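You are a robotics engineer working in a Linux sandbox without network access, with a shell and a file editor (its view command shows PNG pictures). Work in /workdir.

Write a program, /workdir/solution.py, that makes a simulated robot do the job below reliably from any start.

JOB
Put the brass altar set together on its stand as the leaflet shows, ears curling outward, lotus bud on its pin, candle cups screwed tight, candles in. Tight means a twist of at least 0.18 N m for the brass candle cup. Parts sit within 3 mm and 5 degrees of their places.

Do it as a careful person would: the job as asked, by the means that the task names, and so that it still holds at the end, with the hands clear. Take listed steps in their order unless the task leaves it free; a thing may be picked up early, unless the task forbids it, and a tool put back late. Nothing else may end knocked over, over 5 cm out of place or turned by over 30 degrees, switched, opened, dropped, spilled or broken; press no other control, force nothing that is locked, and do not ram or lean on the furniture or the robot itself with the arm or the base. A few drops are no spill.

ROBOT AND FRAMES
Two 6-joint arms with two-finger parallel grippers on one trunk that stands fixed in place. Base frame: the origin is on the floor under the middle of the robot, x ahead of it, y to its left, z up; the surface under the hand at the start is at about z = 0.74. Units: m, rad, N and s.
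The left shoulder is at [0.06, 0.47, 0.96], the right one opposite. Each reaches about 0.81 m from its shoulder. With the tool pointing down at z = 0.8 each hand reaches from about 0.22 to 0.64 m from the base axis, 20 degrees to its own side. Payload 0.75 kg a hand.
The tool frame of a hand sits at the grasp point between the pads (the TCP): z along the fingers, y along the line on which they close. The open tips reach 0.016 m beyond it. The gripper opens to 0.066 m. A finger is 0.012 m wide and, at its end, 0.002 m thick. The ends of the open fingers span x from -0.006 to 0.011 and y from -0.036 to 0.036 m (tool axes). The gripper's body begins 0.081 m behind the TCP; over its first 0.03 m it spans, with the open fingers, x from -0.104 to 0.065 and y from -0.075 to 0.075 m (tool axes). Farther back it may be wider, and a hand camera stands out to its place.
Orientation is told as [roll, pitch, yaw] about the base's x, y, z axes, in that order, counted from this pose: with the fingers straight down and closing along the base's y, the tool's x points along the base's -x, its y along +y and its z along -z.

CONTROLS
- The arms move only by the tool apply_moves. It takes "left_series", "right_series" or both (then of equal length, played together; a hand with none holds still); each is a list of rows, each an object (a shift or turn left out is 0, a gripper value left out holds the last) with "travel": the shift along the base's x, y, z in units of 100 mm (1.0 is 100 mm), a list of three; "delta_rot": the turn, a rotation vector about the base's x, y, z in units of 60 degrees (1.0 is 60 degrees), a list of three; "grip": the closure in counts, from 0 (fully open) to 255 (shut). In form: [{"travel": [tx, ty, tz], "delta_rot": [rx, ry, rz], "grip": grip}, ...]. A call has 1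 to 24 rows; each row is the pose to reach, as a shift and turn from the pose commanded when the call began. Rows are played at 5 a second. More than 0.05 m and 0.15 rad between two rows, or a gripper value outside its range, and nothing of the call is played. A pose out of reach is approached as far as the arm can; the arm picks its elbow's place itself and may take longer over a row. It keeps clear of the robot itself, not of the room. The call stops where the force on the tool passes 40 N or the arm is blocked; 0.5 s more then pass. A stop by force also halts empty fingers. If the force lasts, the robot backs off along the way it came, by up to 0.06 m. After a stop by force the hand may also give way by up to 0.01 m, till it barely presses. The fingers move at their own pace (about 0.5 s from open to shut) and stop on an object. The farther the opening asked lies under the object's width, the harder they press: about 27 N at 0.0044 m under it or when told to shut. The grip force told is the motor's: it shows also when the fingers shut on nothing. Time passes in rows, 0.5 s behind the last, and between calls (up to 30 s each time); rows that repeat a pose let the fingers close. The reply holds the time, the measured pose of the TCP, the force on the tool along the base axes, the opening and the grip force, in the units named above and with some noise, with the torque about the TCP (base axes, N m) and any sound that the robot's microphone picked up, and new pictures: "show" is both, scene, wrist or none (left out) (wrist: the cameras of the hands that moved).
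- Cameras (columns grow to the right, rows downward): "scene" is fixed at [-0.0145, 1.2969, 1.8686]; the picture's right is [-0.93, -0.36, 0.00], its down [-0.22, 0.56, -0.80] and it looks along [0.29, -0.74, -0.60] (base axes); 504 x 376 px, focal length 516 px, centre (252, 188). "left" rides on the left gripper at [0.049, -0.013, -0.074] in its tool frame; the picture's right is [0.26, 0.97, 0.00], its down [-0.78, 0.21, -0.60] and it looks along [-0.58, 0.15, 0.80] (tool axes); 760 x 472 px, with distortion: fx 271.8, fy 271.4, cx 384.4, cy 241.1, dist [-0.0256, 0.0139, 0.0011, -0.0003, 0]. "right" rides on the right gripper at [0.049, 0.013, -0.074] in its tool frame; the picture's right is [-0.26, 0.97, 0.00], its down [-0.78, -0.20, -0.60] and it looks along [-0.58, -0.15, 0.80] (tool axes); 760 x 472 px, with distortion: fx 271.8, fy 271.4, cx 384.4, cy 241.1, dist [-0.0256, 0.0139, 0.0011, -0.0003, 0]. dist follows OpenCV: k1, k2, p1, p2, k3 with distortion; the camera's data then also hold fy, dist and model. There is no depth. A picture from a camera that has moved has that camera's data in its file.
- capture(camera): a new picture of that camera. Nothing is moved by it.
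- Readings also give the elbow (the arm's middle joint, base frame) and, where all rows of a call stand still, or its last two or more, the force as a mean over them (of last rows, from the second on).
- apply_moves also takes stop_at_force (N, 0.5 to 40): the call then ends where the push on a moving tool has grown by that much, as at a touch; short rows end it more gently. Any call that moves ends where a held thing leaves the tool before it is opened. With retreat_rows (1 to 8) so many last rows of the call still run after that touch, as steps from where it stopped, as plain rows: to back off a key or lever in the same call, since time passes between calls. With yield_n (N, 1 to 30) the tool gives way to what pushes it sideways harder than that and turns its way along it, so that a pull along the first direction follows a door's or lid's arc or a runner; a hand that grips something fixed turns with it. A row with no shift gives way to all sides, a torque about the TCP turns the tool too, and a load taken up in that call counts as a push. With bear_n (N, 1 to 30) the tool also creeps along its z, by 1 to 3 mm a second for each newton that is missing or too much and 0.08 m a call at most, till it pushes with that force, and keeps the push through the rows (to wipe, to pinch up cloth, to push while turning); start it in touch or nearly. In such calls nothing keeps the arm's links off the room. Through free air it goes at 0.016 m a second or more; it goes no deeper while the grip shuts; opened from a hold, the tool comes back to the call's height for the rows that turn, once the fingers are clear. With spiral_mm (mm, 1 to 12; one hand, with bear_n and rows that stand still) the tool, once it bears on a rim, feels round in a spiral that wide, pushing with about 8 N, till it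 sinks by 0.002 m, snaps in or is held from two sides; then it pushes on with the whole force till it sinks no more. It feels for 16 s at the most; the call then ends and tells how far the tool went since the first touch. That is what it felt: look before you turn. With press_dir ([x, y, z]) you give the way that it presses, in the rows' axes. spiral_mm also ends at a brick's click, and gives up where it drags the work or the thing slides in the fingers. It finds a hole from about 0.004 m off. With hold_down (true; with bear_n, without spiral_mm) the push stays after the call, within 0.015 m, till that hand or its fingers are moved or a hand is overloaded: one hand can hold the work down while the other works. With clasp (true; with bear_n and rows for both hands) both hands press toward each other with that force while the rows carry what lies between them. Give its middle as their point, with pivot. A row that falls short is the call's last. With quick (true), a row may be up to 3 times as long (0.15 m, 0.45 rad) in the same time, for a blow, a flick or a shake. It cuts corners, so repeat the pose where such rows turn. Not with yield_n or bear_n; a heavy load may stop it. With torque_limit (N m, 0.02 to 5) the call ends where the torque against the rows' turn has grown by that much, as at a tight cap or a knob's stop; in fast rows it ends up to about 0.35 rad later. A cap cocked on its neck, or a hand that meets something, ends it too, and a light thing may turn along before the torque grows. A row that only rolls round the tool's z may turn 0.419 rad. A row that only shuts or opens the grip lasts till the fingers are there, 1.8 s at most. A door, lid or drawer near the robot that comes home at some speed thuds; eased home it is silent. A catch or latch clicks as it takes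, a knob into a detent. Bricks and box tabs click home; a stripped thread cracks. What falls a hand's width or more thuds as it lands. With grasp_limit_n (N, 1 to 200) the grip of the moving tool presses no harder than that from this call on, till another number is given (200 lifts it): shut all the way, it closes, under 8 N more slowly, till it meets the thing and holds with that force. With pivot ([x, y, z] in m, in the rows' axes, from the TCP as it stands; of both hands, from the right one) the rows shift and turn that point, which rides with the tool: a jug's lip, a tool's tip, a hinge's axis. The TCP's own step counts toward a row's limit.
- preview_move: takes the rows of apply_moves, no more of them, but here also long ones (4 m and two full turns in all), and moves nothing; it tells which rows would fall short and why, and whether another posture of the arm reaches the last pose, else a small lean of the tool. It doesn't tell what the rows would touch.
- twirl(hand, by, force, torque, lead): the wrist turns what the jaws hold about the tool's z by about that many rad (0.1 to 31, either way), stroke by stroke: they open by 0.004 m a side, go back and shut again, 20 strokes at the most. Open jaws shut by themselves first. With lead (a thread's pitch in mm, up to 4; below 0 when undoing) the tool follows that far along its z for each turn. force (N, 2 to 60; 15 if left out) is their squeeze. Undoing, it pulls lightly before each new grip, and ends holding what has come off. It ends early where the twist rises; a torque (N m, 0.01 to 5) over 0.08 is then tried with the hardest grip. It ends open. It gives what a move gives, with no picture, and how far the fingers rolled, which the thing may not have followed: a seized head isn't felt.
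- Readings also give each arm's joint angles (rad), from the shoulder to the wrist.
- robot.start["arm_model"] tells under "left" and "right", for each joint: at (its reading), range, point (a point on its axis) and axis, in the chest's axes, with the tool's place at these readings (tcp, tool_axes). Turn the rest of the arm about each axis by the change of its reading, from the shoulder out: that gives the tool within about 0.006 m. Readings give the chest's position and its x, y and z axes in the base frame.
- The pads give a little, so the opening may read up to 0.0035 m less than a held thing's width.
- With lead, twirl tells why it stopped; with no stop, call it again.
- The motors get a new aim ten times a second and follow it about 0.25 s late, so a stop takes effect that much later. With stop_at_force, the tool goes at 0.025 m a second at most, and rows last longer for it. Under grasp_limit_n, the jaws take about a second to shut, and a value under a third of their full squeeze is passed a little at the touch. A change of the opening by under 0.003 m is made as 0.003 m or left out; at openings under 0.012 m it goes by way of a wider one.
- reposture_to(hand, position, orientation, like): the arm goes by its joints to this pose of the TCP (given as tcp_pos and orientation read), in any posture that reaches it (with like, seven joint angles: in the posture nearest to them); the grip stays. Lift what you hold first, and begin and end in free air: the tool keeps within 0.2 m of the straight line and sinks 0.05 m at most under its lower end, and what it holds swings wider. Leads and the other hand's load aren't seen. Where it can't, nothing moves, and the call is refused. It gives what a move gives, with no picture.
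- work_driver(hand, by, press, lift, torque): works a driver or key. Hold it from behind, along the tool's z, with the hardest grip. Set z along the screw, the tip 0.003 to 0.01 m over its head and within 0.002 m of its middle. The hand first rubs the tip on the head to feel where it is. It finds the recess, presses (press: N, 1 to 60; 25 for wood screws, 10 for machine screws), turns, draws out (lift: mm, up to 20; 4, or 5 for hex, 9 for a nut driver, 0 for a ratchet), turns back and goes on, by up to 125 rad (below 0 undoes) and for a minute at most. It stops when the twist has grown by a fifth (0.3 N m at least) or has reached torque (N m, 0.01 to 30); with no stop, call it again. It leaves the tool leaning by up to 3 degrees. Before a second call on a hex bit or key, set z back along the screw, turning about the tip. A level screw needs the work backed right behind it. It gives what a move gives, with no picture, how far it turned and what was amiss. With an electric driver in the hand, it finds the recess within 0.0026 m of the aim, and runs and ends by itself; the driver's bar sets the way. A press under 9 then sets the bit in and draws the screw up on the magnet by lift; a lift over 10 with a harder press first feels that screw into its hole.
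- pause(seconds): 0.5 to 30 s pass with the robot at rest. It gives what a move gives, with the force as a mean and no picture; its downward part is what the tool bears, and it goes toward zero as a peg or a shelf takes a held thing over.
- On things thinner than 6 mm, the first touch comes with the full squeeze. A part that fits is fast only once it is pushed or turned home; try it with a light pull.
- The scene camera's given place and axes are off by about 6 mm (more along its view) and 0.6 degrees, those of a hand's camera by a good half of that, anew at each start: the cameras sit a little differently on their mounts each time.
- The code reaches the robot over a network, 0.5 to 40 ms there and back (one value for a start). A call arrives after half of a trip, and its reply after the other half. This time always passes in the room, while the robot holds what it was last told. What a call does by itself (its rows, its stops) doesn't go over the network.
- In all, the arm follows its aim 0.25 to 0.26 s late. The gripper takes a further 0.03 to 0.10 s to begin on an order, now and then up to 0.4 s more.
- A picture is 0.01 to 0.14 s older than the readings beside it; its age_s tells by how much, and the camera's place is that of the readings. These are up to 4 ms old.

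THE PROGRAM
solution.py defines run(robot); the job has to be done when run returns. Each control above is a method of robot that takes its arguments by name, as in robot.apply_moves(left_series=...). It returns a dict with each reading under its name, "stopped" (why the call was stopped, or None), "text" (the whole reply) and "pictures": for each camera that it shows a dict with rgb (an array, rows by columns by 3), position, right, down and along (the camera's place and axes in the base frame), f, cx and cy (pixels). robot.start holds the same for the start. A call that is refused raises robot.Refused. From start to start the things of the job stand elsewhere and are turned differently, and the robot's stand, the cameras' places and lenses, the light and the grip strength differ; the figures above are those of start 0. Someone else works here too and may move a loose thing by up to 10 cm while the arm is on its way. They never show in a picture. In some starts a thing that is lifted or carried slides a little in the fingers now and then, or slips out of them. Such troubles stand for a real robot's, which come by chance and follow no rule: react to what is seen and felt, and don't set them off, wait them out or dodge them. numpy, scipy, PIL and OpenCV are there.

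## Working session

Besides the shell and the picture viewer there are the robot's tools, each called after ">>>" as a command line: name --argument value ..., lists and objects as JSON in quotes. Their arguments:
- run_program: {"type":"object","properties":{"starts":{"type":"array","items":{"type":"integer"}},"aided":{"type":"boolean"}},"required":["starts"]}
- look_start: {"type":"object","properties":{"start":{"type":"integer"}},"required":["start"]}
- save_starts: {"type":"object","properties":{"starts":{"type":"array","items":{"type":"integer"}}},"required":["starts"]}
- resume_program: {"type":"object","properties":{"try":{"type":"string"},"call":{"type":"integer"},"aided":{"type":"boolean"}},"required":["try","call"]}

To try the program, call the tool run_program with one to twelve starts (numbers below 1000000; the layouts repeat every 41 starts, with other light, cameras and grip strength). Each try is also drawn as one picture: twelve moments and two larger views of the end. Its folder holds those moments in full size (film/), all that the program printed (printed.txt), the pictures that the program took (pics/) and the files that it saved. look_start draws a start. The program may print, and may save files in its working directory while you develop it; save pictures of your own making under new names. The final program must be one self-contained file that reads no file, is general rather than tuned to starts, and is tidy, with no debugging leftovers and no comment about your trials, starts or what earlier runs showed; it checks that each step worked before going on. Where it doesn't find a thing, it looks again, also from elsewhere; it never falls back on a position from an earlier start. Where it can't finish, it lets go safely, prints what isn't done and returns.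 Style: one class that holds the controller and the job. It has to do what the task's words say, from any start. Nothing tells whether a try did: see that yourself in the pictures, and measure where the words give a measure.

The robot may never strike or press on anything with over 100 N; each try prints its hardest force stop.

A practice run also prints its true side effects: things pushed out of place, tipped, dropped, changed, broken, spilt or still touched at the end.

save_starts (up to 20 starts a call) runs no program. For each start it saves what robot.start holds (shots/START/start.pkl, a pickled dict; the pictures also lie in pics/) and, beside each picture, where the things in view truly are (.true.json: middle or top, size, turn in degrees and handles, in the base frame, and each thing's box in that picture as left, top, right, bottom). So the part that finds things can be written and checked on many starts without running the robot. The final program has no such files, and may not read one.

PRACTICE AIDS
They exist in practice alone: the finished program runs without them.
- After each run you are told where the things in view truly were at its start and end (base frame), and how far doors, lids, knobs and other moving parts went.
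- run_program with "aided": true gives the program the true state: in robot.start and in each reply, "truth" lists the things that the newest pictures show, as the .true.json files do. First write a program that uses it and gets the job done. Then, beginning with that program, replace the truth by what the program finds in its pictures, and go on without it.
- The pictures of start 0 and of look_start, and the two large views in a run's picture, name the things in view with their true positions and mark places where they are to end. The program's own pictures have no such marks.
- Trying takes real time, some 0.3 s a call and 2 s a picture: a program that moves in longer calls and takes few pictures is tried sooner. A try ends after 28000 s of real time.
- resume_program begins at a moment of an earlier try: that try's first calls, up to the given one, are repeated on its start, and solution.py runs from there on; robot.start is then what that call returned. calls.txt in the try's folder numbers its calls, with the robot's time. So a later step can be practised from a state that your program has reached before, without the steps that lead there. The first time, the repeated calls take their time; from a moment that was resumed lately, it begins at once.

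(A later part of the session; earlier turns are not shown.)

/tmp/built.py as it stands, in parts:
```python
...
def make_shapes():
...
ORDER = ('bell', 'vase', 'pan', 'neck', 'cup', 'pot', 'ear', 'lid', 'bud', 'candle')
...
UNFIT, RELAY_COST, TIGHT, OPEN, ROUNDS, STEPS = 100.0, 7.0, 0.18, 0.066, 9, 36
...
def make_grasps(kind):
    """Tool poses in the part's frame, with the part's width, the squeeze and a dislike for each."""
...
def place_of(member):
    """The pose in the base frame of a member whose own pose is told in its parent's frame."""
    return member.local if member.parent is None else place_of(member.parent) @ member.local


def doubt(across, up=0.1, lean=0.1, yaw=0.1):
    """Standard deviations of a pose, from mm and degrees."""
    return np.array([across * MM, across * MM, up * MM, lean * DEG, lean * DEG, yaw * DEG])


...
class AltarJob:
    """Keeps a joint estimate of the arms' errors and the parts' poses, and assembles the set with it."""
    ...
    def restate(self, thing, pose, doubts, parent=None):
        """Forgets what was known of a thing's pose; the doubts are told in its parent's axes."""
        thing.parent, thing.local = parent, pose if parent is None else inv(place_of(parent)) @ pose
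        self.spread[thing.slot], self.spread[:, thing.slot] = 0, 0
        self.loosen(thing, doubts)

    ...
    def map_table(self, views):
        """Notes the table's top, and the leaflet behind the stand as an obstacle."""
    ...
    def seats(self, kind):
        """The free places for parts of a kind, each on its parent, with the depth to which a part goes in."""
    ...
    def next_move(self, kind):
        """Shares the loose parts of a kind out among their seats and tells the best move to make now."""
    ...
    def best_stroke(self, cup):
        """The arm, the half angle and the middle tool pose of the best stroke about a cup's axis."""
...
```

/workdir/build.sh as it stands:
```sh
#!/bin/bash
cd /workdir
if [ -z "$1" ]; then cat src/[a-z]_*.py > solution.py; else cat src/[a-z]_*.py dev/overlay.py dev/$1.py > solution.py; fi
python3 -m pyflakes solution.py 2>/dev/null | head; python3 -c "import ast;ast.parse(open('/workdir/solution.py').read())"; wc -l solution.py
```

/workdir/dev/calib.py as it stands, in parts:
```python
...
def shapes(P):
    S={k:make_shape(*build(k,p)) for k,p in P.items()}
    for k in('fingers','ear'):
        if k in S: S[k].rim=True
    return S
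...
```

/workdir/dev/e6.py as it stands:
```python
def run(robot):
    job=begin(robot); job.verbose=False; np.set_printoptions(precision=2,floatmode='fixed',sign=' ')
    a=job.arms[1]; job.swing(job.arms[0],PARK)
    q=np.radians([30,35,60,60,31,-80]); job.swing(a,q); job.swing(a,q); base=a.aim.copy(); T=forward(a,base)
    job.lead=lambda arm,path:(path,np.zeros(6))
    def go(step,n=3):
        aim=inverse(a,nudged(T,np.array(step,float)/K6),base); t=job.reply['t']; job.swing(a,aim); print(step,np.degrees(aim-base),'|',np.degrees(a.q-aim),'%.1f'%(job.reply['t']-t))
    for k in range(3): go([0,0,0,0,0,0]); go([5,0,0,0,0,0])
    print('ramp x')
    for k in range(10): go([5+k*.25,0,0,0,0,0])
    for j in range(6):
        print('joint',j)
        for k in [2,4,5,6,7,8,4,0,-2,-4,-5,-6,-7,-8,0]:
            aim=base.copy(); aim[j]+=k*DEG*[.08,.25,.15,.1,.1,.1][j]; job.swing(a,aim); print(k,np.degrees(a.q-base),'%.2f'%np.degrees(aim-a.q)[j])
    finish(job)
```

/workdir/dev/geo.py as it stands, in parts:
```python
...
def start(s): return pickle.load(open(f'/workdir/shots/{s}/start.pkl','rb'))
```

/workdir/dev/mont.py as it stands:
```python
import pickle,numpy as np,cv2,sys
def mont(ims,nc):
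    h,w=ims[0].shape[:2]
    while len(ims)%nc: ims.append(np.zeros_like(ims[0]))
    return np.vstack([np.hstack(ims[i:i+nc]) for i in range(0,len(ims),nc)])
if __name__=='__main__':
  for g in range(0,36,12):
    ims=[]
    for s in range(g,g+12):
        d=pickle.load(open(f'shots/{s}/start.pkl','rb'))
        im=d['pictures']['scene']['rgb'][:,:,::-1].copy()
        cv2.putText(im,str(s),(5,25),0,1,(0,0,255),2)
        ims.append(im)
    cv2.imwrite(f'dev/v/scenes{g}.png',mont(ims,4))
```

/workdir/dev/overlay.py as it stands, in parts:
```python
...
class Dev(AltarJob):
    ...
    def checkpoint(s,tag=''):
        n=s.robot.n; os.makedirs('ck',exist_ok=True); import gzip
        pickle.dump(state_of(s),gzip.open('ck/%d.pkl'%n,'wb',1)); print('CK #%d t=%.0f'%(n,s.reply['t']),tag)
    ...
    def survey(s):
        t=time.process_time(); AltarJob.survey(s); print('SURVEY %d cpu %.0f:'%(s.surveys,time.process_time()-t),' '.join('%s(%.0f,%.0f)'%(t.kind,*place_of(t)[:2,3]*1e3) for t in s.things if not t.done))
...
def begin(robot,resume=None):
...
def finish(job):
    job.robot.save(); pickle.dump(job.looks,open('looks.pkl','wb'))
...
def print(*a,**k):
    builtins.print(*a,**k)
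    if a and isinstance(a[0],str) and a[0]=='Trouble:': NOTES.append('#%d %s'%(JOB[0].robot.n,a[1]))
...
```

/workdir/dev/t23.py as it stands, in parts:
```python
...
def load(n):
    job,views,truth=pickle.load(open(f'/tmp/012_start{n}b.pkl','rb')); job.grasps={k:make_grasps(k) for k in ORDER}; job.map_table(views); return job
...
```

View /workdir/dev/v/a.png

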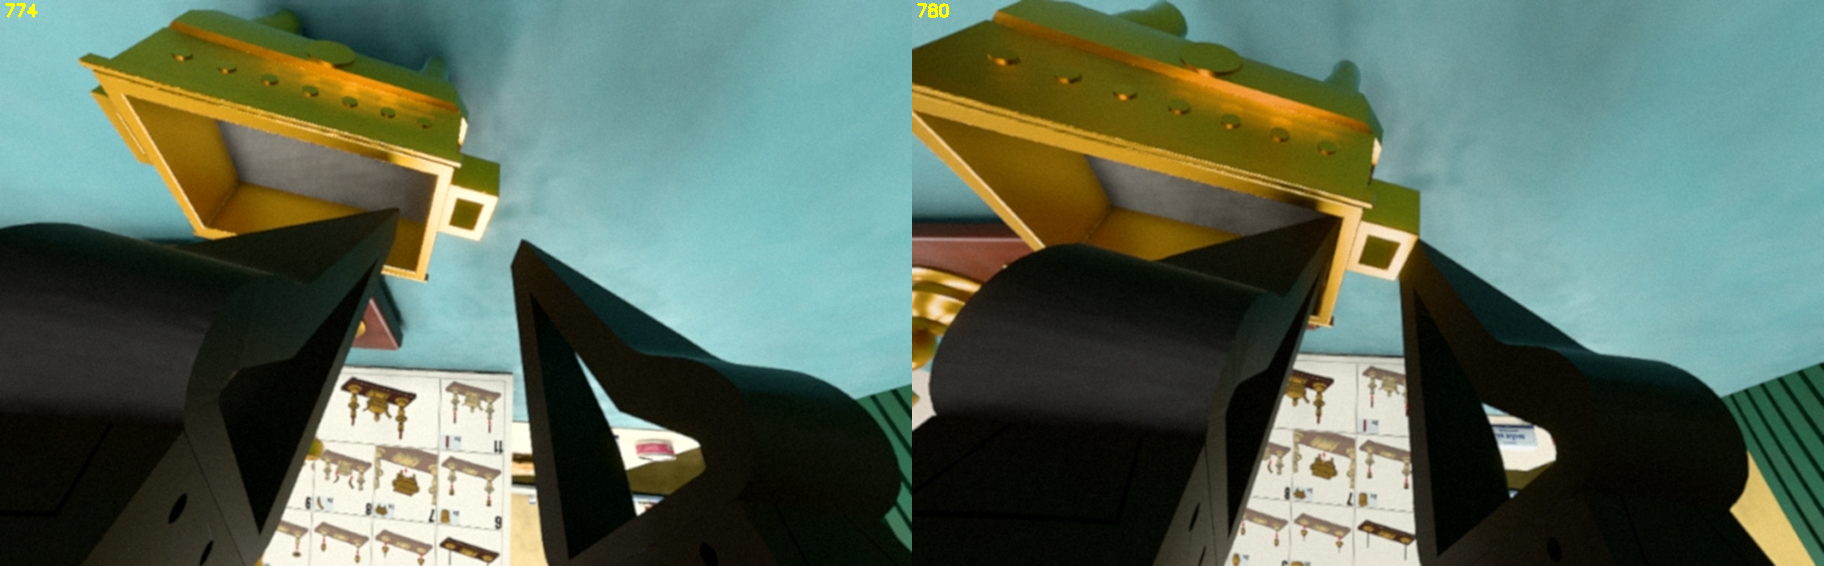

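```bash
cd /workdir/dev && cat t23.py; python3 - <<'EOF'
import json,glob,numpy as np
import pickle
d=pickle.load(open('/workdir/shots/0/start.pkl','rb')); print(d.keys())
print(sorted(int(x.split('/')[-1]) for x in glob.glob('/workdir/shots/*')))
print(glob.glob('/workdir/dev/*.pkl'),glob.glob('/workdir/dev/*.json'),glob.glob('/tmp/*.pkl'))
EOF
ls; sed -n 1,400p ../runs/031_start4/printed.txt | head -5
```

```text
from lib import *
def why(job,arm,thing,pose,rise):
    g=job.grasps[thing.kind]; tools=pose@g.turns[:,None]@g.poses; widths=np.tile(g.widths,len(tools))[:,None]
    paths=handling_path(tools.reshape(-1,4,4),rise); op=np.where(np.arange(6)<3,open_for(widths),widths)
    key=joints_for(arm,paths[:,3]); q=joints_for(arm,paths,key[:,None])
    bend=np.degrees(q[...,2]-arm.crank); pitch=np.degrees(abs(q[...,4])); margin=np.degrees(np.minimum(q-arm.limits[0],arm.limits[1]-q).min(-1))
    c,r=arm_spheres(arm,q,op); things=[t for t in job.things if t is not thing]; names=[t.kind for t in things]+['leaflet','trunk']
    gaps=clearances(c,r,job.obstacles([thing]),.015).min(-1)
    return Record(bend=bend.min(1),pitch=pitch.min(1),margin=margin.min(1),gaps=gaps,names=names,low=(c[...,2]-r).min((1,2))-TABLE,tools=tools.reshape(-1,4,4),q=q,ng=len(g.poses))
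def report(w,n=8,sel=None):
    good=np.minimum.reduce([(w.bend-16)/3,(w.pitch-12)/3,(w.margin-6)/3,w.gaps.min(0)*1e3-.5,w.low*1e3])
    good=np.where(w.bend<1,-99,good)
    for i in np.argsort(-good)[:n]:
        T=w.tools[i]; print('     g%d tilt %.0f head %.0f bend %.0f pitch %.0f margin %.0f gap %.1f %s low %.1f'%(i%w.ng,np.degrees(np.arccos(-T[2,2])),np.degrees(np.arctan2(T[1,2],T[0,2])),w.bend[i],w.pitch[i],w.margin[i],w.gaps[:,i].min()*1e3,w.names[w.gaps[:,i].argmin()],w.low[i]*1e3))
def load(n):
    job,views,truth=pickle.load(open(f'/tmp/012_start{n}b.pkl','rb')); job.grasps={k:make_grasps(k) for k in ORDER}; job.map_table(views); return job
if __name__=='__main__':
  for n,kind,xy in [(0,'vase',(.646,-.092)),(22,'vase',(.69,-.09)),(1,'neck',(.588,-.033)),(22,'neck',(.683,-.18)),(36,'pan',(.692,.24)),(10,'bud',(.684,-.173))]:
    job=load(n); t=min([t for t in job.things if t.kind==kind],key=lambda t:norm(t.local[:2,3]-xy)); print(n,kind,t.local[:3,3],'stand',job.stand.local[:2,3],'leaflet',job.fixtures[0][1][0,3])
    for a in job.arms:
        print('  ',a.side,a.shoulder,a.upper,a.fore,a.hand); report(why(job,a,t,place_of(t),LIFT),4)
dict_keys(['stopped', 'text', 't', 'left_tcp_pos', 'left_orientation', 'left_contact_force', 'left_torque', 'left_opening', 'left_finger_force', 'left_joint angles', 'left_elbow', 'right_tcp_pos', 'right_orientation', 'right_contact_force', 'right_torque', 'right_opening', 'right_finger_force', 'right_joint angles', 'right_elbow', 'chest position', 'chest axes', 'pictures', 'arm_model'])
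[0, 1, 2, 3, 4, 5, 6, 7, 8, 9, 10, 11, 12, 13, 14, 15, 16, 17, 18, 19, 20, 21, 22, 23, 24, 25, 26, 27, 28, 29, 30, 31, 32, 33, 34, 35, 36, 37, 38, 39]
['/workdir/dev/cal0.pkl', '/workdir/dev/stands.pkl', '/workdir/dev/fing.pkl', '/workdir/dev/cal1.pkl'] [] ['/tmp/lagrows.pkl', '/tmp/cases2.pkl', '/tmp/012_start36.pkl', '/tmp/012_start4b.pkl', '/tmp/cal2.pkl', '/tmp/R_022_start1.pkl', '/tmp/012_start1.pkl', '/tmp/012_start22.pkl', '/tmp/012_start0.pkl', '/tmp/012_start0b.pkl', '/tmp/012_start1b.pkl', '/tmp/012_start10b.pkl', '/tmp/R_021_start1.pkl', '/tmp/012_start22b.pkl', '/tmp/012_start4.pkl', '/tmp/012_start10.pkl', '/tmp/R_014_start1.pkl', '/tmp/012_start2.pkl', '/tmp/012_start2b.pkl', '/tmp/012_start8b.pkl', '/tmp/R_023_start1.pkl', '/tmp/cases.pkl', '/tmp/012_start8.pkl', '/tmp/012_start36b.pkl']
base0.py
base1.py
cal0.pkl
cal1.pkl
calib.py
crop.py
e10.py
e11.py
e12.py
e13.py
e14.py
e5.py
e6.py
e7.py
e8.py
e9.py
exp1.py
exp2.py
exp3.py
exp4.py
exp_base.py
fing.pkl
geo.py
lib.py
lk.py
logger.py
models.py
mont.py
overlay.py
poses.txt
show.py
stands.pkl
sub.py
t1.py
t10.py
t11.py
t12.py
t13.py
t14.py
t15.py
t16.py
t17.py
t18.py
t19.py
t2.py
t20.py
t21.py
t22.py
t23.py
t24.py
t25.py
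t26.py
t27.py
t28.py
t29.py
t3.py
t30.py
t31.py
t32.py
t33.py
t34.py
t4.py
t40.py
t41.py
t42.py
t43.py
t44.py
t45.py
t46.py
t47.py
t48.py
t5.py
t50.py
t51.py
t52.py
t53.py
t54.py
t6.py
t7.py
t8.py
t9.py
tune.py
v
vis.py
    swing #3 right q [28 11 77  0 83 28] miss [ 0.3  0.   0.  -0.   0.1  0.1]
    swing #4 right q [  0 -15 100   0  75   0] miss [-0.3  0.1 -0.1  0.2  0.2 -0.2]
    swing #5 left q [-36  22  74 -17  96 -46] miss [ 0.2 -0.   0.1 -0.2 -0.2  0.3]
    swing #7 left q [-39  10  90  -2  95  -9] miss [-0.4 -0.   0.   0.2  0.2 -0.1]
    swing #9 left q [-32  22  75   4 108  19] miss [ 0.2  0.2 -0.4 -0.   0.3 -0.1]
```

```bash
cd /workdir/dev && cat t22.py; python3 - <<'EOF'
from lib import *
import json,collections
S=pickle.load(open('stands.pkl','rb')); print(type(S)); print(list(S.items())[:3] if isinstance(S,dict) else S[:3])
for n in (0,1,2,4,8,10,22,36):
    job,views,truth=pickle.load(open(f'/tmp/012_start{n}b.pkl','rb')); job.map_table(views)
    print(n,'stand',job.stand.local[:2,3],np.degrees(np.arctan2(job.stand.local[1,0],job.stand.local[0,0])).round(1),'leaflet',job.fixtures[-1][1][0,3],'table',job.table.min(0)[:2],job.table.max(0)[:2],S[n] if True else '')
c=[]
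for n in range(40):
    T={}
    for f in glob.glob(f'/workdir/shots/{n}/pics/*.true.json'):
        for t in json.load(open(f)): T[tuple(t['centre'])]=t
    c.append(len(T))
print(c)
EOF
```

```text
from lib import *
def describe(m):
    T=m.path[2]; return '%s%s%s c%.1f t%.0f'%(m.thing.kind[:3],m.arm.side[0].upper(),'>(%.2f %.2f)'%tuple(m.seat.local[:2,3]) if m.seat.parent is None else '',m.cost,np.degrees(np.arccos(-T[2,2])))
def dry(job):
    out=[]
    for kind in ORDER:
        for _ in range(6):
            if not job.seats(kind): break
            try: m=job.next_move(kind)
            except RuntimeError as e:
                out.append('FAIL '+kind); m=Record(thing=[t for t in job.things if t.kind==kind and not t.done][0],seat=job.seats(kind)[0])
            else: out.append(describe(m))
            job.restate(m.thing,place_of(m.seat),doubt(1),m.seat.parent); m.thing.done=m.seat.parent is not None
    return out
if __name__=='__main__':
  for tag in TAGS[int(sys.argv[1])::2]:
    job,views,truth=pickle.load(open(f'/tmp/{tag}b.pkl','rb')); t=time.time(); job.grasps={k:make_grasps(k) for k in ORDER}; job.map_table(views)
    print(tag,job.stand.local[:2,3],job.fixtures[0][1][0,3]-job.stand.local[0,3],job.table[:,0].min()); print('  ',' | '.join(dry(job)),round(time.time()-t),flush=True)
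<class 'dict'>
[(0, (np.float64(0.5320000000000004), np.float64(-0.02999999999999936), np.int64(90))), (1, (np.float64(0.4880000000000003), np.float64(-0.02999999999999936), np.int64(90))), (2, (np.float64(0.42800000000000027), np.float64(-0.005999999999999339), np.int64(90)))]
0 stand [ 0.53 -0.04] 90.6 leaflet 0.7375000000000006 table [ 0.3  -0.68] [0.81 0.61] (np.float64(0.5320000000000004), np.float64(-0.02999999999999936), np.int64(90))
1 stand [ 0.48 -0.05] 89.1 leaflet 0.6575000000000005 table [ 0.22 -0.7 ] [0.81 0.6 ] (np.float64(0.4880000000000003), np.float64(-0.02999999999999936), np.int64(90))
2 stand [0.43 0.01] 89.0 leaflet 0.6150000000000004 table [ 0.17 -0.64] [0.81 0.65] (np.float64(0.42800000000000027), np.float64(-0.005999999999999339), np.int64(90))
4 stand [0.59 0.1 ] 89.2 leaflet 0.7700000000000006 table [ 0.35 -0.54] [0.81 0.71] (np.float64(0.5960000000000004), np.float64(0.11400000000000077), np.int64(90))
8 stand [0.58 0.06] 90.0 leaflet 0.7825000000000005 table [ 0.35 -0.58] [0.81 0.71] (np.float64(0.5880000000000004), np.float64(0.05000000000000071), np.int64(90))
10 stand [ 0.58 -0.04] 89.9 leaflet 0.7650000000000006 table [ 0.35 -0.69] [0.81 0.6 ] (np.float64(0.5720000000000004), np.float64(-0.025999999999999357), np.int64(94))
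22 stand [ 0.58 -0.05] 89.2 leaflet 0.7850000000000006 table [ 0.34 -0.69] [0.81 0.6 ] (np.float64(0.5680000000000004), np.float64(-0.01799999999999935), np.int64(90))
36 stand [0.58 0.06] 89.8 leaflet 0.7450000000000006 table [ 0.35 -0.59] [0.81 0.71] (np.float64(0.5840000000000004), np.float64(0.0420000000000007), np.int64(90))Traceback (most recent call last):
  File "<stdin>", line 11, in <module>
TypeError: string indices must be integers, not 'str'
```

```bash
cd /workdir/dev && python3 - <<'EOF'
import json,glob,pickle,numpy as np,collections
d=json.load(open('/workdir/shots/0/pics/000_scene.true.json')); print({k:(v if k!='things' else len(v)) for k,v in d.items()})
S=pickle.load(open('stands.pkl','rb'))
for n in range(40):
    T={}
    for f in glob.glob(f'/workdir/shots/{n}/pics/*.true.json'):
        for t in json.load(open(f))['things']: T[tuple(t['centre'])]=t
    print(n,len(T),'(%.3f %.3f %d)'%S[n],end=' | ')
EOF
```

```text
{'time_s': 0.0, 'things': 16}
0 16 (0.532 -0.030 90) | 1 16 (0.488 -0.030 90) | 2 16 (0.428 -0.006 90) | 3 16 (0.492 0.070 90) | 4 16 (0.596 0.114 90) | 5 16 (0.476 -0.134 90) | 6 16 (0.480 0.006 90) | 7 16 (0.492 -0.034 90) | 8 16 (0.588 0.050 90) | 9 16 (0.464 0.006 90) | 10 16 (0.572 -0.026 94) | 11 16 (0.464 -0.122 94) | 12 16 (0.464 0.126 90) | 13 16 (0.484 -0.042 90) | 14 16 (0.504 -0.042 90) | 15 16 (0.496 0.054 90) | 16 16 (0.480 0.054 88) | 17 16 (0.524 0.006 90) | 18 16 (0.512 0.082 90) | 19 16 (0.516 0.094 90) | 20 16 (0.528 -0.038 90) | 21 16 (0.488 -0.038 90) | 22 16 (0.568 -0.018 90) | 23 16 (0.480 -0.162 90) | 24 16 (0.524 -0.006 90) | 25 16 (0.496 -0.026 88) | 26 16 (0.476 0.070 90) | 27 16 (0.480 -0.074 90) | 28 16 (0.536 -0.034 90) | 29 16 (0.500 -0.042 90) | 30 16 (0.424 0.014 92) | 31 16 (0.528 0.006 90) | 32 16 (0.480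 0.130 90) | 33 16 (0.528 0.018 90) | 34 16 (0.476 -0.102 90) | 35 16 (0.536 0.062 90) | 36 16 (0.584 0.042 90) | 37 16 (0.488 -0.086 90) | 38 16 (0.540 0.018 90) | 39 16 (0.476 0.026 90) | 
```

```bash
cd /workdir && df -h . | tail -1; du -sh runs; cat > dev/e15.py <<'EOF'

def run(robot):
    import resource
    job=begin(robot); job.verbose=False; t0=time.time(); job.survey(); job.checkpoint(); T={}
    for _,_,o in job.robot.log:
        for t in o.get('truth',[]): T[tuple(t['centre'])]=t
    pickle.dump(list(T.values()),open('truth.pkl','wb')); finish(job)
    print('\n'*1800,end=''); print(len(job.things),'things; rss',resource.getrusage(0).ru_maxrss>>10,'t0 %.0f real %.0f'%(t0%3600,time.time()-t0))
EOF
sed -i "s/print('\\\\n'\*1800,end=''); print('; '/print('\\\\n'*1800,end=''); print('; '/" dev/overlay.py; sed -i "s/print('\\\\n'\*1800,end=''); print(len/print(len/; s/job=begin(robot); job.verbose=False;/job=begin(robot); job.verbose=False; Dev.survey=AltarJob.survey;/" dev/e15.py; ./build.sh e15
```

```text
/dev/vda        252G  8.4G   73G  11% /
739M	runs
1622 solution.py
```

>>> run_program --starts '[3,5,6,7,9,11,12,13,14,15]' --aided true

```text
start 3: the program ran to its end; ended at 40 s after 39 calls; force stops 0; side effects: none; picture: runs/032_start3/film.png
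truly, at the start (base frame, m): brass bell piece middle [0.458, 0.347, 0.755], turned -43.0 degrees; brass vase piece middle [0.365, -0.086, 0.763], turned -30.0 degrees; brass drip pan middle [0.568, 0.311, 0.747], turned -21.0 degrees; brass neck piece middle [0.593, 0.071, 0.752], turned -128.0 degrees; red altar candle middle [0.315, -0.168, 0.775], turned -90.0 degrees; brass censer ear middle [0.499, -0.287, 0.748], turned -138.0 degrees; brass vase piece middle [0.6, 0.138, 0.763], turned -102.0 degrees; brass drip pan middle [0.682, -0.311, 0.747], turned -165.0 degrees; brass neck piece middle [0.247, -0.111, 0.752], turned 49.0 degrees; red altar candle middle [0.315, -0.212, 0.775], turned -90.0 degrees; brass censer ear middle [0.315, -0.331, 0.774], turned -90.0 degrees; brass censer pot middle [0.314, 0.189, 0.777], turned 4.0 degrees; brass censer lid middle [0.511, -0.198, 0.765], turned -168.0 degrees; brass lotus bud middle [0.375, 0.117, 0.758], turned -121.0 degrees; brass candle cup middle [0.344, 0.366, 0.757], turned -56.0 degrees; brass candle cup middle [0.25, 0.288, 0.757], turned -153.0 degrees
truly, at the end (base frame, m): brass bell piece middle [0.458, 0.347, 0.755], turned -43.0 degrees; brass vase piece middle [0.365, -0.086, 0.763], turned -30.0 degrees; brass drip pan middle [0.568, 0.311, 0.747], turned -21.0 degrees; brass neck piece middle [0.593, 0.071, 0.752], turned -128.0 degrees; red altar candle middle [0.315, -0.168, 0.775], turned -90.0 degrees; brass censer ear middle [0.499, -0.287, 0.748], turned -138.0 degrees; brass bell piece middle [0.529, -0.396, 0.755], turned -63.0 degrees; brass vase piece middle [0.6, 0.138, 0.763], turned -102.0 degrees; brass drip pan middle [0.682, -0.311, 0.747], turned -165.0 degrees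; brass neck piece middle [0.247, -0.111, 0.752], turned 49.0 degrees; red altar candle middle [0.315, -0.212, 0.775], turned -90.0 degrees; brass censer ear middle [0.315, -0.331, 0.774], turned -90.0 degrees; brass censer pot middle [0.314, 0.189, 0.777], turned 4.0 degrees; brass censer lid middle [0.511, -0.198, 0.765], turned -168.0 degrees; brass lotus bud middle [0.375, 0.117, 0.758], turned -121.0 degrees; brass candle cup middle [0.344, 0.366, 0.757], turned -56.0 degrees
CK #39 t=40 
19 things; rss 513 t0 3452 real 108

start 5: the program ran to its end; ended at 40 s after 39 calls; force stops 0; side effects: none; picture: runs/032_start5/film.png
truly, at the start (base frame, m): brass bell piece middle [0.595, -0.056, 0.755], turned -57.0 degrees; brass vase piece middle [0.233, -0.428, 0.763], turned -116.0 degrees; brass drip pan middle [0.589, 0.174, 0.747], turned 159.0 degrees; brass neck piece middle [0.375, 0.029, 0.752], turned 124.0 degrees; red altar candle middle [0.306, -0.351, 0.775], turned -90.0 degrees; brass censer ear middle [0.443, -0.434, 0.748], turned 12.0 degrees; brass bell piece middle [0.355, -0.248, 0.755], turned 53.0 degrees; brass vase piece middle [0.442, 0.118, 0.763], turned -107.0 degrees; brass drip pan middle [0.326, -0.619, 0.747], turned -88.0 degrees; brass neck piece middle [0.227, -0.236, 0.752], turned -105.0 degrees; red altar candle middle [0.306, -0.395, 0.775], turned -90.0 degrees; brass censer ear middle [0.307, -0.514, 0.774], turned -90.0 degrees; brass censer pot middle [0.273, -0.017, 0.777], turned -18.0 degrees; brass censer lid middle [0.317, -0.137, 0.765], turned -54.0 degrees; brass lotus bud middle [0.277, -0.252, 0.758], turned -64.0 degrees; brass candle cup middle [0.335, 0.241, 0.757], turned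 36.0 degrees
truly, at the end (base frame, m): brass bell piece middle [0.595, -0.056, 0.755], turned -57.0 degrees; brass vase piece middle [0.233, -0.428, 0.763], turned -116.0 degrees; brass drip pan middle [0.589, 0.174, 0.747], turned 159.0 degrees; brass neck piece middle [0.375, 0.029, 0.752], turned 124.0 degrees; red altar candle middle [0.306, -0.351, 0.775], turned -90.0 degrees; brass censer ear middle [0.443, -0.434, 0.748], turned 12.0 degrees; brass bell piece middle [0.355, -0.248, 0.755], turned 53.0 degrees; brass vase piece middle [0.442, 0.118, 0.763], turned -107.0 degrees; brass drip pan middle [0.326, -0.619, 0.747], turned -88.0 degrees; brass neck piece middle [0.227, -0.236, 0.752], turned -105.0 degrees; red altar candle middle [0.306, -0.395, 0.775], turned -90.0 degrees; brass censer ear middle [0.307, -0.514, 0.774], turned -90.0 degrees; brass censer pot middle [0.273, -0.017, 0.777], turned -18.0 degrees; brass censer lid middle [0.317, -0.137, 0.765], turned -54.0 degrees; brass lotus bud middle [0.277, -0.252, 0.758], turned -64.0 degrees; brass candle cup middle [0.335, 0.241, 0.757], turned 36.0 degrees
CK #39 t=40 
19 things; rss 513 t0 3452 real 105

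start 6: the program ran to its end; ended at 40 s after 39 calls; force stops 0; side effects: none; picture: runs/032_start6/film.png
truly, at the start (base frame, m): brass bell piece middle [0.369, 0.08, 0.755], turned 76.0 degrees; brass vase piece middle [0.243, -0.319, 0.763], turned 19.0 degrees; brass drip pan middle [0.511, 0.282, 0.747], turned 50.0 degrees; brass neck piece middle [0.593, -0.025, 0.752], turned 31.0 degrees; red altar candle middle [0.306, -0.22, 0.775], turned -91.0 degrees; brass censer ear middle [0.28, -0.11, 0.748], turned 169.0 degrees; brass bell piece middle [0.498, -0.223, 0.755], turned 79.0 degrees; brass vase piece middle [0.217, 0.243, 0.763], turned 142.0 degrees; brass drip pan middle [0.663, -0.228, 0.747], turned 168.0 degrees; brass neck piece middle [0.356, -0.152, 0.752], turned 93.0 degrees; red altar candle middle [0.306, -0.264, 0.775], turned -91.0 degrees; brass censer ear middle [0.304, -0.383, 0.774], turned -91.0 degrees; brass censer pot middle [0.349, 0.317, 0.777], turned -150.0 degrees; brass censer lid middle [0.354, -0.011, 0.765], turned -60.0 degrees; brass lotus bud middle [0.327, 0.181, 0.758], turned 146.0 degrees; brass candle cup middle [0.556, 0.37, 0.757], turned 67.0 degrees
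truly, at the end (base frame, m): brass bell piece middle [0.369, 0.08, 0.755], turned 76.0 degrees; brass vase piece middle [0.243, -0.319, 0.763], turned 19.0 degrees; brass drip pan middle [0.511, 0.282, 0.747], turned 50.0 degrees; brass neck piece middle [0.593, -0.025, 0.752], turned 31.0 degrees; red altar candle middle [0.306, -0.22, 0.775], turned -91.0 degrees; brass censer ear middle [0.28, -0.11, 0.748], turned 169.0 degrees; brass bell piece middle [0.498, -0.223, 0.755], turned 79.0 degrees; brass vase piece middle [0.217, 0.243, 0.763], turned 142.0 degrees; brass drip pan middle [0.663, -0.228, 0.747], turned 168.0 degrees; brass neck piece middle [0.356, -0.152, 0.752], turned 93.0 degrees; red altar candle middle [0.306, -0.264, 0.775], turned -91.0 degrees; brass censer ear middle [0.304, -0.383, 0.774], turned -91.0 degrees; brass censer pot middle [0.349, 0.317, 0.777], turned -150.0 degrees; brass censer lid middle [0.354, -0.011, 0.765], turned -60.0 degrees; brass lotus bud middle [0.327, 0.181, 0.758], turned 146.0 degrees; brass candle cup middle [0.556, 0.37, 0.757], turned 67.0 degrees
CK #39 t=40 
19 things; rss 513 t0 3499 real 87

start 7: the program ran to its end; ended at 41 s after 39 calls; force stops 0; side effects: none; picture: runs/032_start7/film.png
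truly, at the start (base frame, m): brass bell piece middle [0.586, 0.255, 0.755], turned 28.0 degrees; brass vase piece middle [0.239, -0.372, 0.763], turned -105.0 degrees; brass drip pan middle [0.494, 0.291, 0.747], turned -131.0 degrees; brass neck piece middle [0.368, 0.158, 0.752], turned 95.0 degrees; red altar candle middle [0.371, -0.291, 0.775], turned -102.0 degrees; brass censer ear middle [0.273, -0.202, 0.748], turned -20.0 degrees; brass bell piece middle [0.446, -0.431, 0.755], turned -74.0 degrees; brass vase piece middle [0.406, 0.264, 0.763], turned -108.0 degrees; brass drip pan middle [0.52, -0.302, 0.747], turned 58.0 degrees; brass neck piece middle [0.244, -0.094, 0.752], turned -145.0 degrees; red altar candle middle [0.361, -0.334, 0.775], turned -102.0 degrees; brass censer ear middle [0.336, -0.451, 0.774], turned -102.0 degrees; brass censer pot middle [0.286, 0.147, 0.777], turned -109.0 degrees; brass censer lid middle [0.327, -0.076, 0.765], turned -97.0 degrees; brass lotus bud middle [0.337, -0.18, 0.758], turned -113.0 degrees; brass candle cup middle [0.389, 0.329, 0.757], turned -55.0 degrees
truly, at the end (base frame, m): brass bell piece middle [0.586, 0.255, 0.755], turned 28.0 degrees; brass vase piece middle [0.239, -0.372, 0.763], turned -105.0 degrees; brass drip pan middle [0.494, 0.291, 0.747], turned -131.0 degrees; brass neck piece middle [0.368, 0.158, 0.752], turned 95.0 degrees; red altar candle middle [0.371, -0.291, 0.775], turned -102.0 degrees; brass censer ear middle [0.273, -0.202, 0.748], turned -20.0 degrees; brass bell piece middle [0.446, -0.431, 0.755], turned -74.0 degrees; brass vase piece middle [0.406, 0.264, 0.763], turned -108.0 degrees; brass drip pan middle [0.52, -0.302, 0.747], turned 58.0 degrees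; brass neck piece middle [0.244, -0.094, 0.752], turned -145.0 degrees; red altar candle middle [0.361, -0.334, 0.775], turned -102.0 degrees; brass censer ear middle [0.336, -0.451, 0.774], turned -102.0 degrees; brass censer pot middle [0.286, 0.147, 0.777], turned -109.0 degrees; brass censer lid middle [0.327, -0.076, 0.765], turned -97.0 degrees; brass lotus bud middle [0.337, -0.18, 0.758], turned -113.0 degrees; brass candle cup middle [0.389, 0.329, 0.757], turned -55.0 degrees
CK #39 t=41 
19 things; rss 513 t0 3400 real 106

start 9: the program ran to its end; ended at 40 s after 39 calls; force stops 0; side effects: none; picture: runs/032_start9/film.png
truly, at the start (base frame, m): brass bell piece middle [0.506, 0.26, 0.755], turned 4.0 degrees; brass vase piece middle [0.249, -0.157, 0.763], turned -76.0 degrees; brass drip pan middle [0.522, 0.342, 0.747], turned -120.0 degrees; brass neck piece middle [0.597, 0.203, 0.752], turned 149.0 degrees; red altar candle middle [0.364, -0.232, 0.775], turned -96.0 degrees; brass censer ear middle [0.566, -0.222, 0.748], turned -161.0 degrees; brass bell piece middle [0.311, -0.483, 0.755], turned 166.0 degrees; brass vase piece middle [0.42, 0.268, 0.763], turned -46.0 degrees; brass drip pan middle [0.615, -0.364, 0.747], turned 30.0 degrees; brass neck piece middle [0.592, -0.076, 0.752], turned 60.0 degrees; red altar candle middle [0.359, -0.276, 0.775], turned -96.0 degrees; brass censer ear middle [0.347, -0.394, 0.774], turned -96.0 degrees; brass censer pot middle [0.301, 0.25, 0.777], turned -156.0 degrees; brass censer lid middle [0.315, -0.049, 0.765], turned 48.0 degrees; brass lotus bud middle [0.544, -0.291, 0.758], turned -5.0 degrees; brass candle cup middle [0.642, 0.376, 0.757], turned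 159.0 degrees
truly, at the end (base frame, m): brass bell piece middle [0.506, 0.26, 0.755], turned 4.0 degrees; brass vase piece middle [0.249, -0.157, 0.763], turned -76.0 degrees; brass drip pan middle [0.522, 0.342, 0.747], turned -120.0 degrees; brass neck piece middle [0.597, 0.203, 0.752], turned 149.0 degrees; red altar candle middle [0.364, -0.232, 0.775], turned -96.0 degrees; brass censer ear middle [0.566, -0.222, 0.748], turned -161.0 degrees; brass bell piece middle [0.311, -0.483, 0.755], turned 166.0 degrees; brass vase piece middle [0.42, 0.268, 0.763], turned -46.0 degrees; brass drip pan middle [0.615, -0.364, 0.747], turned 30.0 degrees; brass neck piece middle [0.592, -0.076, 0.752], turned 60.0 degrees; red altar candle middle [0.359, -0.276, 0.775], turned -96.0 degrees; brass censer ear middle [0.347, -0.394, 0.774], turned -96.0 degrees; brass censer pot middle [0.301, 0.25, 0.777], turned -156.0 degrees; brass censer lid middle [0.315, -0.049, 0.765], turned 48.0 degrees; brass lotus bud middle [0.544, -0.291, 0.758], turned -5.0 degrees; brass candle cup middle [0.642, 0.376, 0.757], turned 159.0 degrees
CK #39 t=40 
19 things; rss 513 t0 3398 real 102

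start 11: the program ran to its end; ended at 39 s after 39 calls; force stops 0; side effects: none; picture: runs/032_start11/film.png
truly, at the start (base frame, m): brass bell piece middle [0.528, 0.144, 0.755], turned 92.0 degrees; brass vase piece middle [0.372, -0.19, 0.763], turned -126.0 degrees; brass drip pan middle [0.279, 0.228, 0.747], turned -116.0 degrees; brass neck piece middle [0.243, 0.141, 0.752], turned -152.0 degrees; red altar candle middle [0.316, -0.327, 0.775], turned -87.0 degrees; brass censer ear middle [0.435, -0.372, 0.748], turned 90.0 degrees; brass bell piece middle [0.235, -0.329, 0.755], turned -118.0 degrees; brass vase piece middle [0.289, 0.048, 0.763], turned -176.0 degrees; brass drip pan middle [0.488, -0.469, 0.747], turned -29.0 degrees; brass neck piece middle [0.4, -0.434, 0.752], turned 52.0 degrees; red altar candle middle [0.319, -0.371, 0.775], turned -87.0 degrees; brass censer ear middle [0.325, -0.49, 0.774], turned -87.0 degrees; brass censer pot middle [0.363, 0.053, 0.777], turned -87.0 degrees; brass censer lid middle [0.293, -0.063, 0.765], turned -19.0 degrees; brass lotus bud middle [0.301, -0.206, 0.758], turned 58.0 degrees; brass candle cup middle [0.426, 0.331, 0.757], turned -115.0 degrees
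truly, at the end (base frame, m): brass bell piece middle [0.528, 0.144, 0.755], turned 92.0 degrees; brass vase piece middle [0.372, -0.19, 0.763], turned -126.0 degrees; brass drip pan middle [0.279, 0.228, 0.747], turned -116.0 degrees; brass neck piece middle [0.243, 0.141, 0.752], turned -152.0 degrees; red altar candle middle [0.316, -0.327, 0.775], turned -87.0 degrees; brass censer ear middle [0.435, -0.372, 0.748], turned 90.0 degrees; brass bell piece middle [0.235, -0.329, 0.755], turned -118.0 degrees; brass vase piece middle [0.289, 0.048, 0.763], turned -176.0 degrees; brass drip pan middle [0.488, -0.469, 0.747], turned -29.0 degrees; brass neck piece middle [0.4, -0.434, 0.752], turned 52.0 degrees; red altar candle middle [0.319, -0.371, 0.775], turned -87.0 degrees; brass censer ear middle [0.325, -0.49, 0.774], turned -87.0 degrees; brass censer pot middle [0.363, 0.053, 0.777], turned -87.0 degrees; brass censer lid middle [0.293, -0.063, 0.765], turned -19.0 degrees; brass lotus bud middle [0.301, -0.206, 0.758], turned 58.0 degrees; brass candle cup middle [0.426, 0.331, 0.757], turned -115.0 degrees
CK #39 t=39 
19 things; rss 513 t0 3389 real 102

start 12: the program ran to its end; ended at 40 s after 39 calls; force stops 0; side effects: none; picture: runs/032_start12/film.png
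truly, at the start (base frame, m): brass bell piece middle [0.276, 0.36, 0.755], turned 0.0 degrees; brass vase piece middle [0.487, -0.117, 0.763], turned -30.0 degrees; brass drip pan middle [0.463, 0.436, 0.747], turned 124.0 degrees; brass neck piece middle [0.524, 0.334, 0.752], turned 66.0 degrees; red altar candle middle [0.367, -0.124, 0.775], turned -108.0 degrees; brass censer ear middle [0.214, -0.135, 0.748], turned 72.0 degrees; brass bell piece middle [0.393, -0.354, 0.755], turned -51.0 degrees; brass vase piece middle [0.253, 0.469, 0.763], turned -81.0 degrees; brass drip pan middle [0.569, -0.259, 0.747], turned -162.0 degrees; brass neck piece middle [0.597, -0.093, 0.752], turned -142.0 degrees; red altar candle middle [0.353, -0.166, 0.775], turned -108.0 degrees; brass censer ear middle [0.316, -0.279, 0.774], turned -108.0 degrees; brass censer pot middle [0.326, 0.211, 0.777], turned 88.0 degrees; brass censer lid middle [0.335, 0.079, 0.765], turned 25.0 degrees; brass lotus bud middle [0.236, 0.007, 0.758], turned 79.0 degrees; brass candle cup middle [0.386, 0.354, 0.757], turned 15.0 degrees
truly, at the end (base frame, m): brass bell piece middle [0.276, 0.36, 0.755], turned 0.0 degrees; brass vase piece middle [0.487, -0.117, 0.763], turned -30.0 degrees; brass drip pan middle [0.463, 0.436, 0.747], turned 124.0 degrees; brass neck piece middle [0.524, 0.334, 0.752], turned 66.0 degrees; red altar candle middle [0.367, -0.124, 0.775], turned -108.0 degrees; brass censer ear middle [0.214, -0.135, 0.748], turned 72.0 degrees; brass bell piece middle [0.393, -0.354, 0.755], turned -51.0 degrees; brass vase piece middle [0.253, 0.469, 0.763], turned -81.0 degrees; brass drip pan middle [0.569, -0.259, 0.747], turned -162.0 degrees; brass neck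 piece middle [0.597, -0.093, 0.752], turned -142.0 degrees; red altar candle middle [0.353, -0.166, 0.775], turned -108.0 degrees; brass censer ear middle [0.316, -0.279, 0.774], turned -108.0 degrees; brass censer pot middle [0.326, 0.211, 0.777], turned 88.0 degrees; brass censer lid middle [0.335, 0.079, 0.765], turned 25.0 degrees; brass lotus bud middle [0.236, 0.007, 0.758], turned 79.0 degrees; brass candle cup middle [0.386, 0.354, 0.757], turned 15.0 degrees
CK #39 t=40 
19 things; rss 513 t0 3400 real 112

start 13: the program ran to its end; ended at 40 s after 39 calls; force stops 0; side effects: none; picture: runs/032_start13/film.png
truly, at the start (base frame, m): brass bell piece middle [0.39, 0.279, 0.755], turned 32.0 degrees; brass drip pan middle [0.566, 0.315, 0.747], turned -45.0 degrees; brass neck piece middle [0.382, 0.096, 0.752], turned 102.0 degrees; red altar candle middle [0.36, -0.242, 0.775], turned -87.0 degrees; brass censer ear middle [0.54, -0.333, 0.748], turned 55.0 degrees; brass bell piece middle [0.284, -0.138, 0.755], turned 43.0 degrees; brass vase piece middle [0.324, 0.154, 0.763], turned 97.0 degrees; brass drip pan middle [0.264, -0.512, 0.747], turned -16.0 degrees; brass neck piece middle [0.303, -0.382, 0.752], turned 133.0 degrees; red altar candle middle [0.362, -0.286, 0.775], turned -87.0 degrees; brass censer ear middle [0.369, -0.405, 0.774], turned -87.0 degrees; brass censer pot middle [0.235, 0.093, 0.777], turned -121.0 degrees; brass censer lid middle [0.363, -0.054, 0.765], turned 93.0 degrees; brass lotus bud middle [0.233, -0.269, 0.758], turned 78.0 degrees; brass candle cup middle [0.548, 0.206, 0.757], turned -108.0 degrees; brass candle cup middle [0.465, 0.213, 0.757], turned -68.0 degrees
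truly, at the end (base frame, m): brass bell piece middle [0.39, 0.279, 0.755], turned 32.0 degrees; brass vase piece middle [0.446, -0.335, 0.763], turned -18.0 degrees; brass drip pan middle [0.566, 0.315, 0.747], turned -45.0 degrees; brass neck piece middle [0.382, 0.096, 0.752], turned 102.0 degrees; red altar candle middle [0.36, -0.242, 0.775], turned -87.0 degrees; brass censer ear middle [0.54, -0.333, 0.748], turned 55.0 degrees; brass bell piece middle [0.284, -0.138, 0.755], turned 43.0 degrees; brass vase piece middle [0.324, 0.154, 0.763], turned 97.0 degrees; brass drip pan middle [0.264, -0.512, 0.747], turned -16.0 degrees; brass neck piece middle [0.303, -0.382, 0.752], turned 133.0 degrees; red altar candle middle [0.362, -0.286, 0.775], turned -87.0 degrees; brass censer ear middle [0.369, -0.405, 0.774], turned -87.0 degrees; brass censer pot middle [0.235, 0.093, 0.777], turned -121.0 degrees; brass censer lid middle [0.363, -0.054, 0.765], turned 93.0 degrees; brass lotus bud middle [0.233, -0.269, 0.758], turned 78.0 degrees; brass candle cup middle [0.548, 0.206, 0.757], turned -108.0 degrees
CK #39 t=40 
19 things; rss 513 t0 3437 real 102

start 14: the program ran to its end; ended at 40 s after 39 calls; force stops 0; side effects: none; picture: runs/032_start14/film.png
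truly, at the start (base frame, m): brass bell piece middle [0.649, 0.251, 0.755], turned 127.0 degrees; brass vase piece middle [0.636, -0.053, 0.763], turned 125.0 degrees; brass drip pan middle [0.462, 0.313, 0.747], turned 148.0 degrees; brass neck piece middle [0.486, 0.177, 0.752], turned 9.0 degrees; red altar candle middle [0.314, -0.297, 0.775], turned -65.0 degrees; brass censer ear middle [0.325, -0.22, 0.748], turned 56.0 degrees; brass bell piece middle [0.609, -0.51, 0.755], turned -16.0 degrees; brass vase piece middle [0.364, 0.237, 0.763], turned 163.0 degrees; brass drip pan middle [0.482, -0.444, 0.747], turned -2.0 degrees; brass neck piece middle [0.421, -0.183, 0.752], turned 85.0 degrees; red altar candle middle [0.333, -0.337, 0.775], turned -65.0 degrees; brass censer ear middle [0.383, -0.446, 0.774], turned -65.0 degrees; brass censer pot middle [0.358, 0.086, 0.777], turned -101.0 degrees; brass censer lid middle [0.352, -0.069, 0.765], turned -148.0 degrees; brass lotus bud middle [0.504, -0.265, 0.758], turned 133.0 degrees; brass candle cup middle [0.275, 0.069, 0.757], turned -135.0 degrees
truly, at the end (base frame, m): brass bell piece middle [0.649, 0.251, 0.755], turned 127.0 degrees; brass vase piece middle [0.636, -0.053, 0.763], turned 125.0 degrees; brass drip pan middle [0.462, 0.313, 0.747], turned 148.0 degrees; brass neck piece middle [0.486, 0.177, 0.752], turned 9.0 degrees; red altar candle middle [0.314, -0.297, 0.775], turned -65.0 degrees; brass censer ear middle [0.325, -0.22, 0.748], turned 56.0 degrees; brass bell piece middle [0.609, -0.51, 0.755], turned -16.0 degrees; brass vase piece middle [0.364, 0.237, 0.763], turned 163.0 degrees; brass drip pan middle [0.482, -0.444, 0.747], turned -2.0 degrees; brass neck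 piece middle [0.421, -0.183, 0.752], turned 85.0 degrees; red altar candle middle [0.333, -0.337, 0.775], turned -65.0 degrees; brass censer ear middle [0.383, -0.446, 0.774], turned -65.0 degrees; brass censer pot middle [0.358, 0.086, 0.777], turned -101.0 degrees; brass censer lid middle [0.352, -0.069, 0.765], turned -148.0 degrees; brass lotus bud middle [0.504, -0.265, 0.758], turned 133.0 degrees; brass candle cup middle [0.275, 0.069, 0.757], turned -135.0 degrees
CK #39 t=40 
19 things; rss 513 t0 3488 real 89

start 15: the program ran to its end; ended at 40 s after 39 calls; force stops 0; side effects: none; picture: runs/032_start15/film.png
truly, at the start (base frame, m): brass bell piece middle [0.593, 0.296, 0.755], turned 101.0 degrees; brass vase piece middle [0.252, -0.252, 0.763], turned 74.0 degrees; brass drip pan middle [0.429, 0.404, 0.747], turned 111.0 degrees; brass neck piece middle [0.365, 0.214, 0.752], turned 54.0 degrees; red altar candle middle [0.315, -0.168, 0.775], turned -90.0 degrees; brass censer ear middle [0.338, -0.055, 0.748], turned -33.0 degrees; brass bell piece middle [0.56, -0.312, 0.755], turned -30.0 degrees; brass vase piece middle [0.581, 0.11, 0.763], turned 177.0 degrees; brass drip pan middle [0.463, -0.373, 0.747], turned -31.0 degrees; brass neck piece middle [0.579, 0.015, 0.752], turned -10.0 degrees; red altar candle middle [0.315, -0.212, 0.775], turned -90.0 degrees; brass censer ear middle [0.315, -0.331, 0.774], turned -90.0 degrees; brass censer pot middle [0.361, 0.057, 0.777], turned -101.0 degrees; brass censer lid middle [0.243, 0.169, 0.765], turned 78.0 degrees; brass lotus bud middle [0.271, 0.064, 0.758], turned 176.0 degrees; brass candle cup middle [0.557, 0.454, 0.757], turned -19.0 degrees
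truly, at the end (base frame, m): brass bell piece middle [0.593, 0.296, 0.755], turned 101.0 degrees; brass vase piece middle [0.252, -0.252, 0.763], turned 74.0 degrees; brass drip pan middle [0.429, 0.404, 0.747], turned 111.0 degrees; brass neck piece middle [0.365, 0.214, 0.752], turned 54.0 degrees; red altar candle middle [0.315, -0.168, 0.775], turned -90.0 degrees; brass censer ear middle [0.338, -0.055, 0.748], turned -33.0 degrees; brass bell piece middle [0.56, -0.312, 0.755], turned -30.0 degrees; brass vase piece middle [0.581, 0.11, 0.763], turned 177.0 degrees; brass drip pan middle [0.463, -0.373, 0.747], turned -31.0 degrees; brass neck piece middle [0.579, 0.015, 0.752], turned -10.0 degrees; red altar candle middle [0.315, -0.212, 0.775], turned -90.0 degrees; brass censer ear middle [0.315, -0.331, 0.774], turned -90.0 degrees; brass censer pot middle [0.361, 0.057, 0.777], turned -101.0 degrees; brass censer lid middle [0.243, 0.169, 0.765], turned 78.0 degrees; brass lotus bud middle [0.271, 0.064, 0.758], turned 176.0 degrees; brass candle cup middle [0.557, 0.454, 0.757], turned -19.0 degrees
CK #39 t=40 
19 things; rss 513 t0 3451 real 110
```

```bash
cd /workdir/dev && mkdir -p lay && cat > t55.py <<'EOF'
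from lib import *
import gzip,shutil
for n in (0,1,2,4,8,10,22,36):
    job,views,truth=pickle.load(open(f'/tmp/012_start{n}b.pkl','rb')); job.map_table(views); job.surveys=1
    pickle.dump({k:v for k,v in vars(job).items() if k not in('robot','shapes','grasps','reply','views')},gzip.open(f'lay/{n}.pkl','wb',1))
for d in glob.glob('/workdir/runs/032_start*'): shutil.copy(d+'/ck/39.pkl','lay/%s.pkl'%d.split('start')[1])
EOF
python3 t55.py; cat > dry.py <<'EOF'
"""dry.py [layouts]: planner dry runs"""
from lib import *
import gzip
from multiprocessing import Pool
def load(n):
    job=AltarJob.__new__(AltarJob); vars(job).update(pickle.load(gzip.open(n if isinstance(n,str) else f'/workdir/dev/lay/{n}.pkl'))); job.shapes=make_shapes(); job.grasps={k:make_grasps(k) for k in ORDER}
    for t in job.things: t.shape=job.shapes[t.kind]; t.twist=0.
    for a in job.arms: job.load(a,None); a.opening=OPEN
    return job
def describe(m):
    T=m.path[2]; return '%s%s%s %.1f'%(m.thing.kind[:3],m.arm.side[0].upper(),'>' if m.seat.parent is None else '',m.cost)
def mount(job,thing,seat): job.restate(thing,place_of(seat),doubt(1),seat.parent); thing.done=seat.parent is not None; thing.seat=seat
def dry(job,until=None,quiet=4):
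    out=[]
    for kind in ORDER:
        if kind==until: break
        for _ in range(7):
            if not job.seats(kind): break
            try: m=job.next_move(kind)
            except RuntimeError as e:
                m=Record(thing=[t for t in job.things if t.kind==kind and not t.done][0],seat=job.seats(kind)[0]); out.append('FAIL %s%s'%(kind,(place_of(m.thing)[:2,3]-job.stand.local[:2,3]).round(3)))
            else:
                if m.cost>quiet or m.seat.parent is None: out.append(describe(m))
            mount(job,m.thing,m.seat)
            if kind=='cup' and m.thing.done:
                s=job.best_stroke(m.thing)
                if s.cost>7: out.append('stroke %.0f h%.0f'%(s.cost,np.degrees(s.half)))
    return out
def one(n):
    job=load(n); t=time.time(); o=dry(job); return '%d %s %ds: '%(n,job.stand.local[:2,3],time.time()-t)+' | '.join(o)
LAY=sorted(int(os.path.basename(f)[:-4]) for f in glob.glob('/workdir/dev/lay/*.pkl'))
if __name__=='__main__':
    for r in Pool(2).imap(one,[int(a) for a in sys.argv[1:]] or LAY): print(r,flush=True)
EOF
export OMP_NUM_THREADS=1; time python3 dry.py
```

```text
0 [ 0.53 -0.04] 8s: cupL> 1.0 | earR 4.0
1 [ 0.48 -0.05] 14s: FAIL ear[-0.19 -0.12]
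2 [0.43 0.01] 15s: earR 6.0 | FAIL ear[ 0.03 -0.27]
3 [0.48 0.05] 30s: earR> 2.2 | FAIL ear[-0.17 -0.38]
4 [0.59 0.1 ] 6s: stroke 9 h42 | earR 4.3
5 [ 0.48 -0.14] 10s: 
6 [0.48 0.01] 24s: FAIL pan[ 0.18 -0.24] | necR 4.1 | FAIL ear[-0.18 -0.38]
7 [ 0.48 -0.04] 9s: 
8 [0.58 0.06] 16s: FAIL vase[ 0.12 -0.15] | stroke 8 h42 | earR> 2.0
9 [0.48 0.01] 14s: earR> 2.1 | FAIL ear[-0.13 -0.39]
10 [ 0.58 -0.04] 15s: stroke 7 h42 | potL> 3.1 | earR> 2.4 | FAIL bud[ 0.1  -0.13]
11 [ 0.47 -0.09] 11s: belR 5.3 | cupL> 1.0
12 [0.48 0.11] 16s: earR> 3.5 | FAIL ear[-0.16 -0.38]
13 [ 0.48 -0.04] 10s: cupL> 0.7 | potL 4.1
14 [ 0.53 -0.04] 6s: 
15 [0.48 0.06] 21s: FAIL neck[ 0.1  -0.05] | earL> 2.3 | FAIL ear[-0.17 -0.38]
22 [ 0.58 -0.05] 22s: FAIL vase[ 0.11 -0.05] | FAIL neck[ 0.1  -0.14] | stroke 8 h42 | earR 4.3 | earR> 1.9
36 [0.58 0.06] 6s: stroke 8 h42 | earR> 1.8 | canR> 0.4
real	2m13.220s
user	4m18.692s
sys	0m2.224s
```

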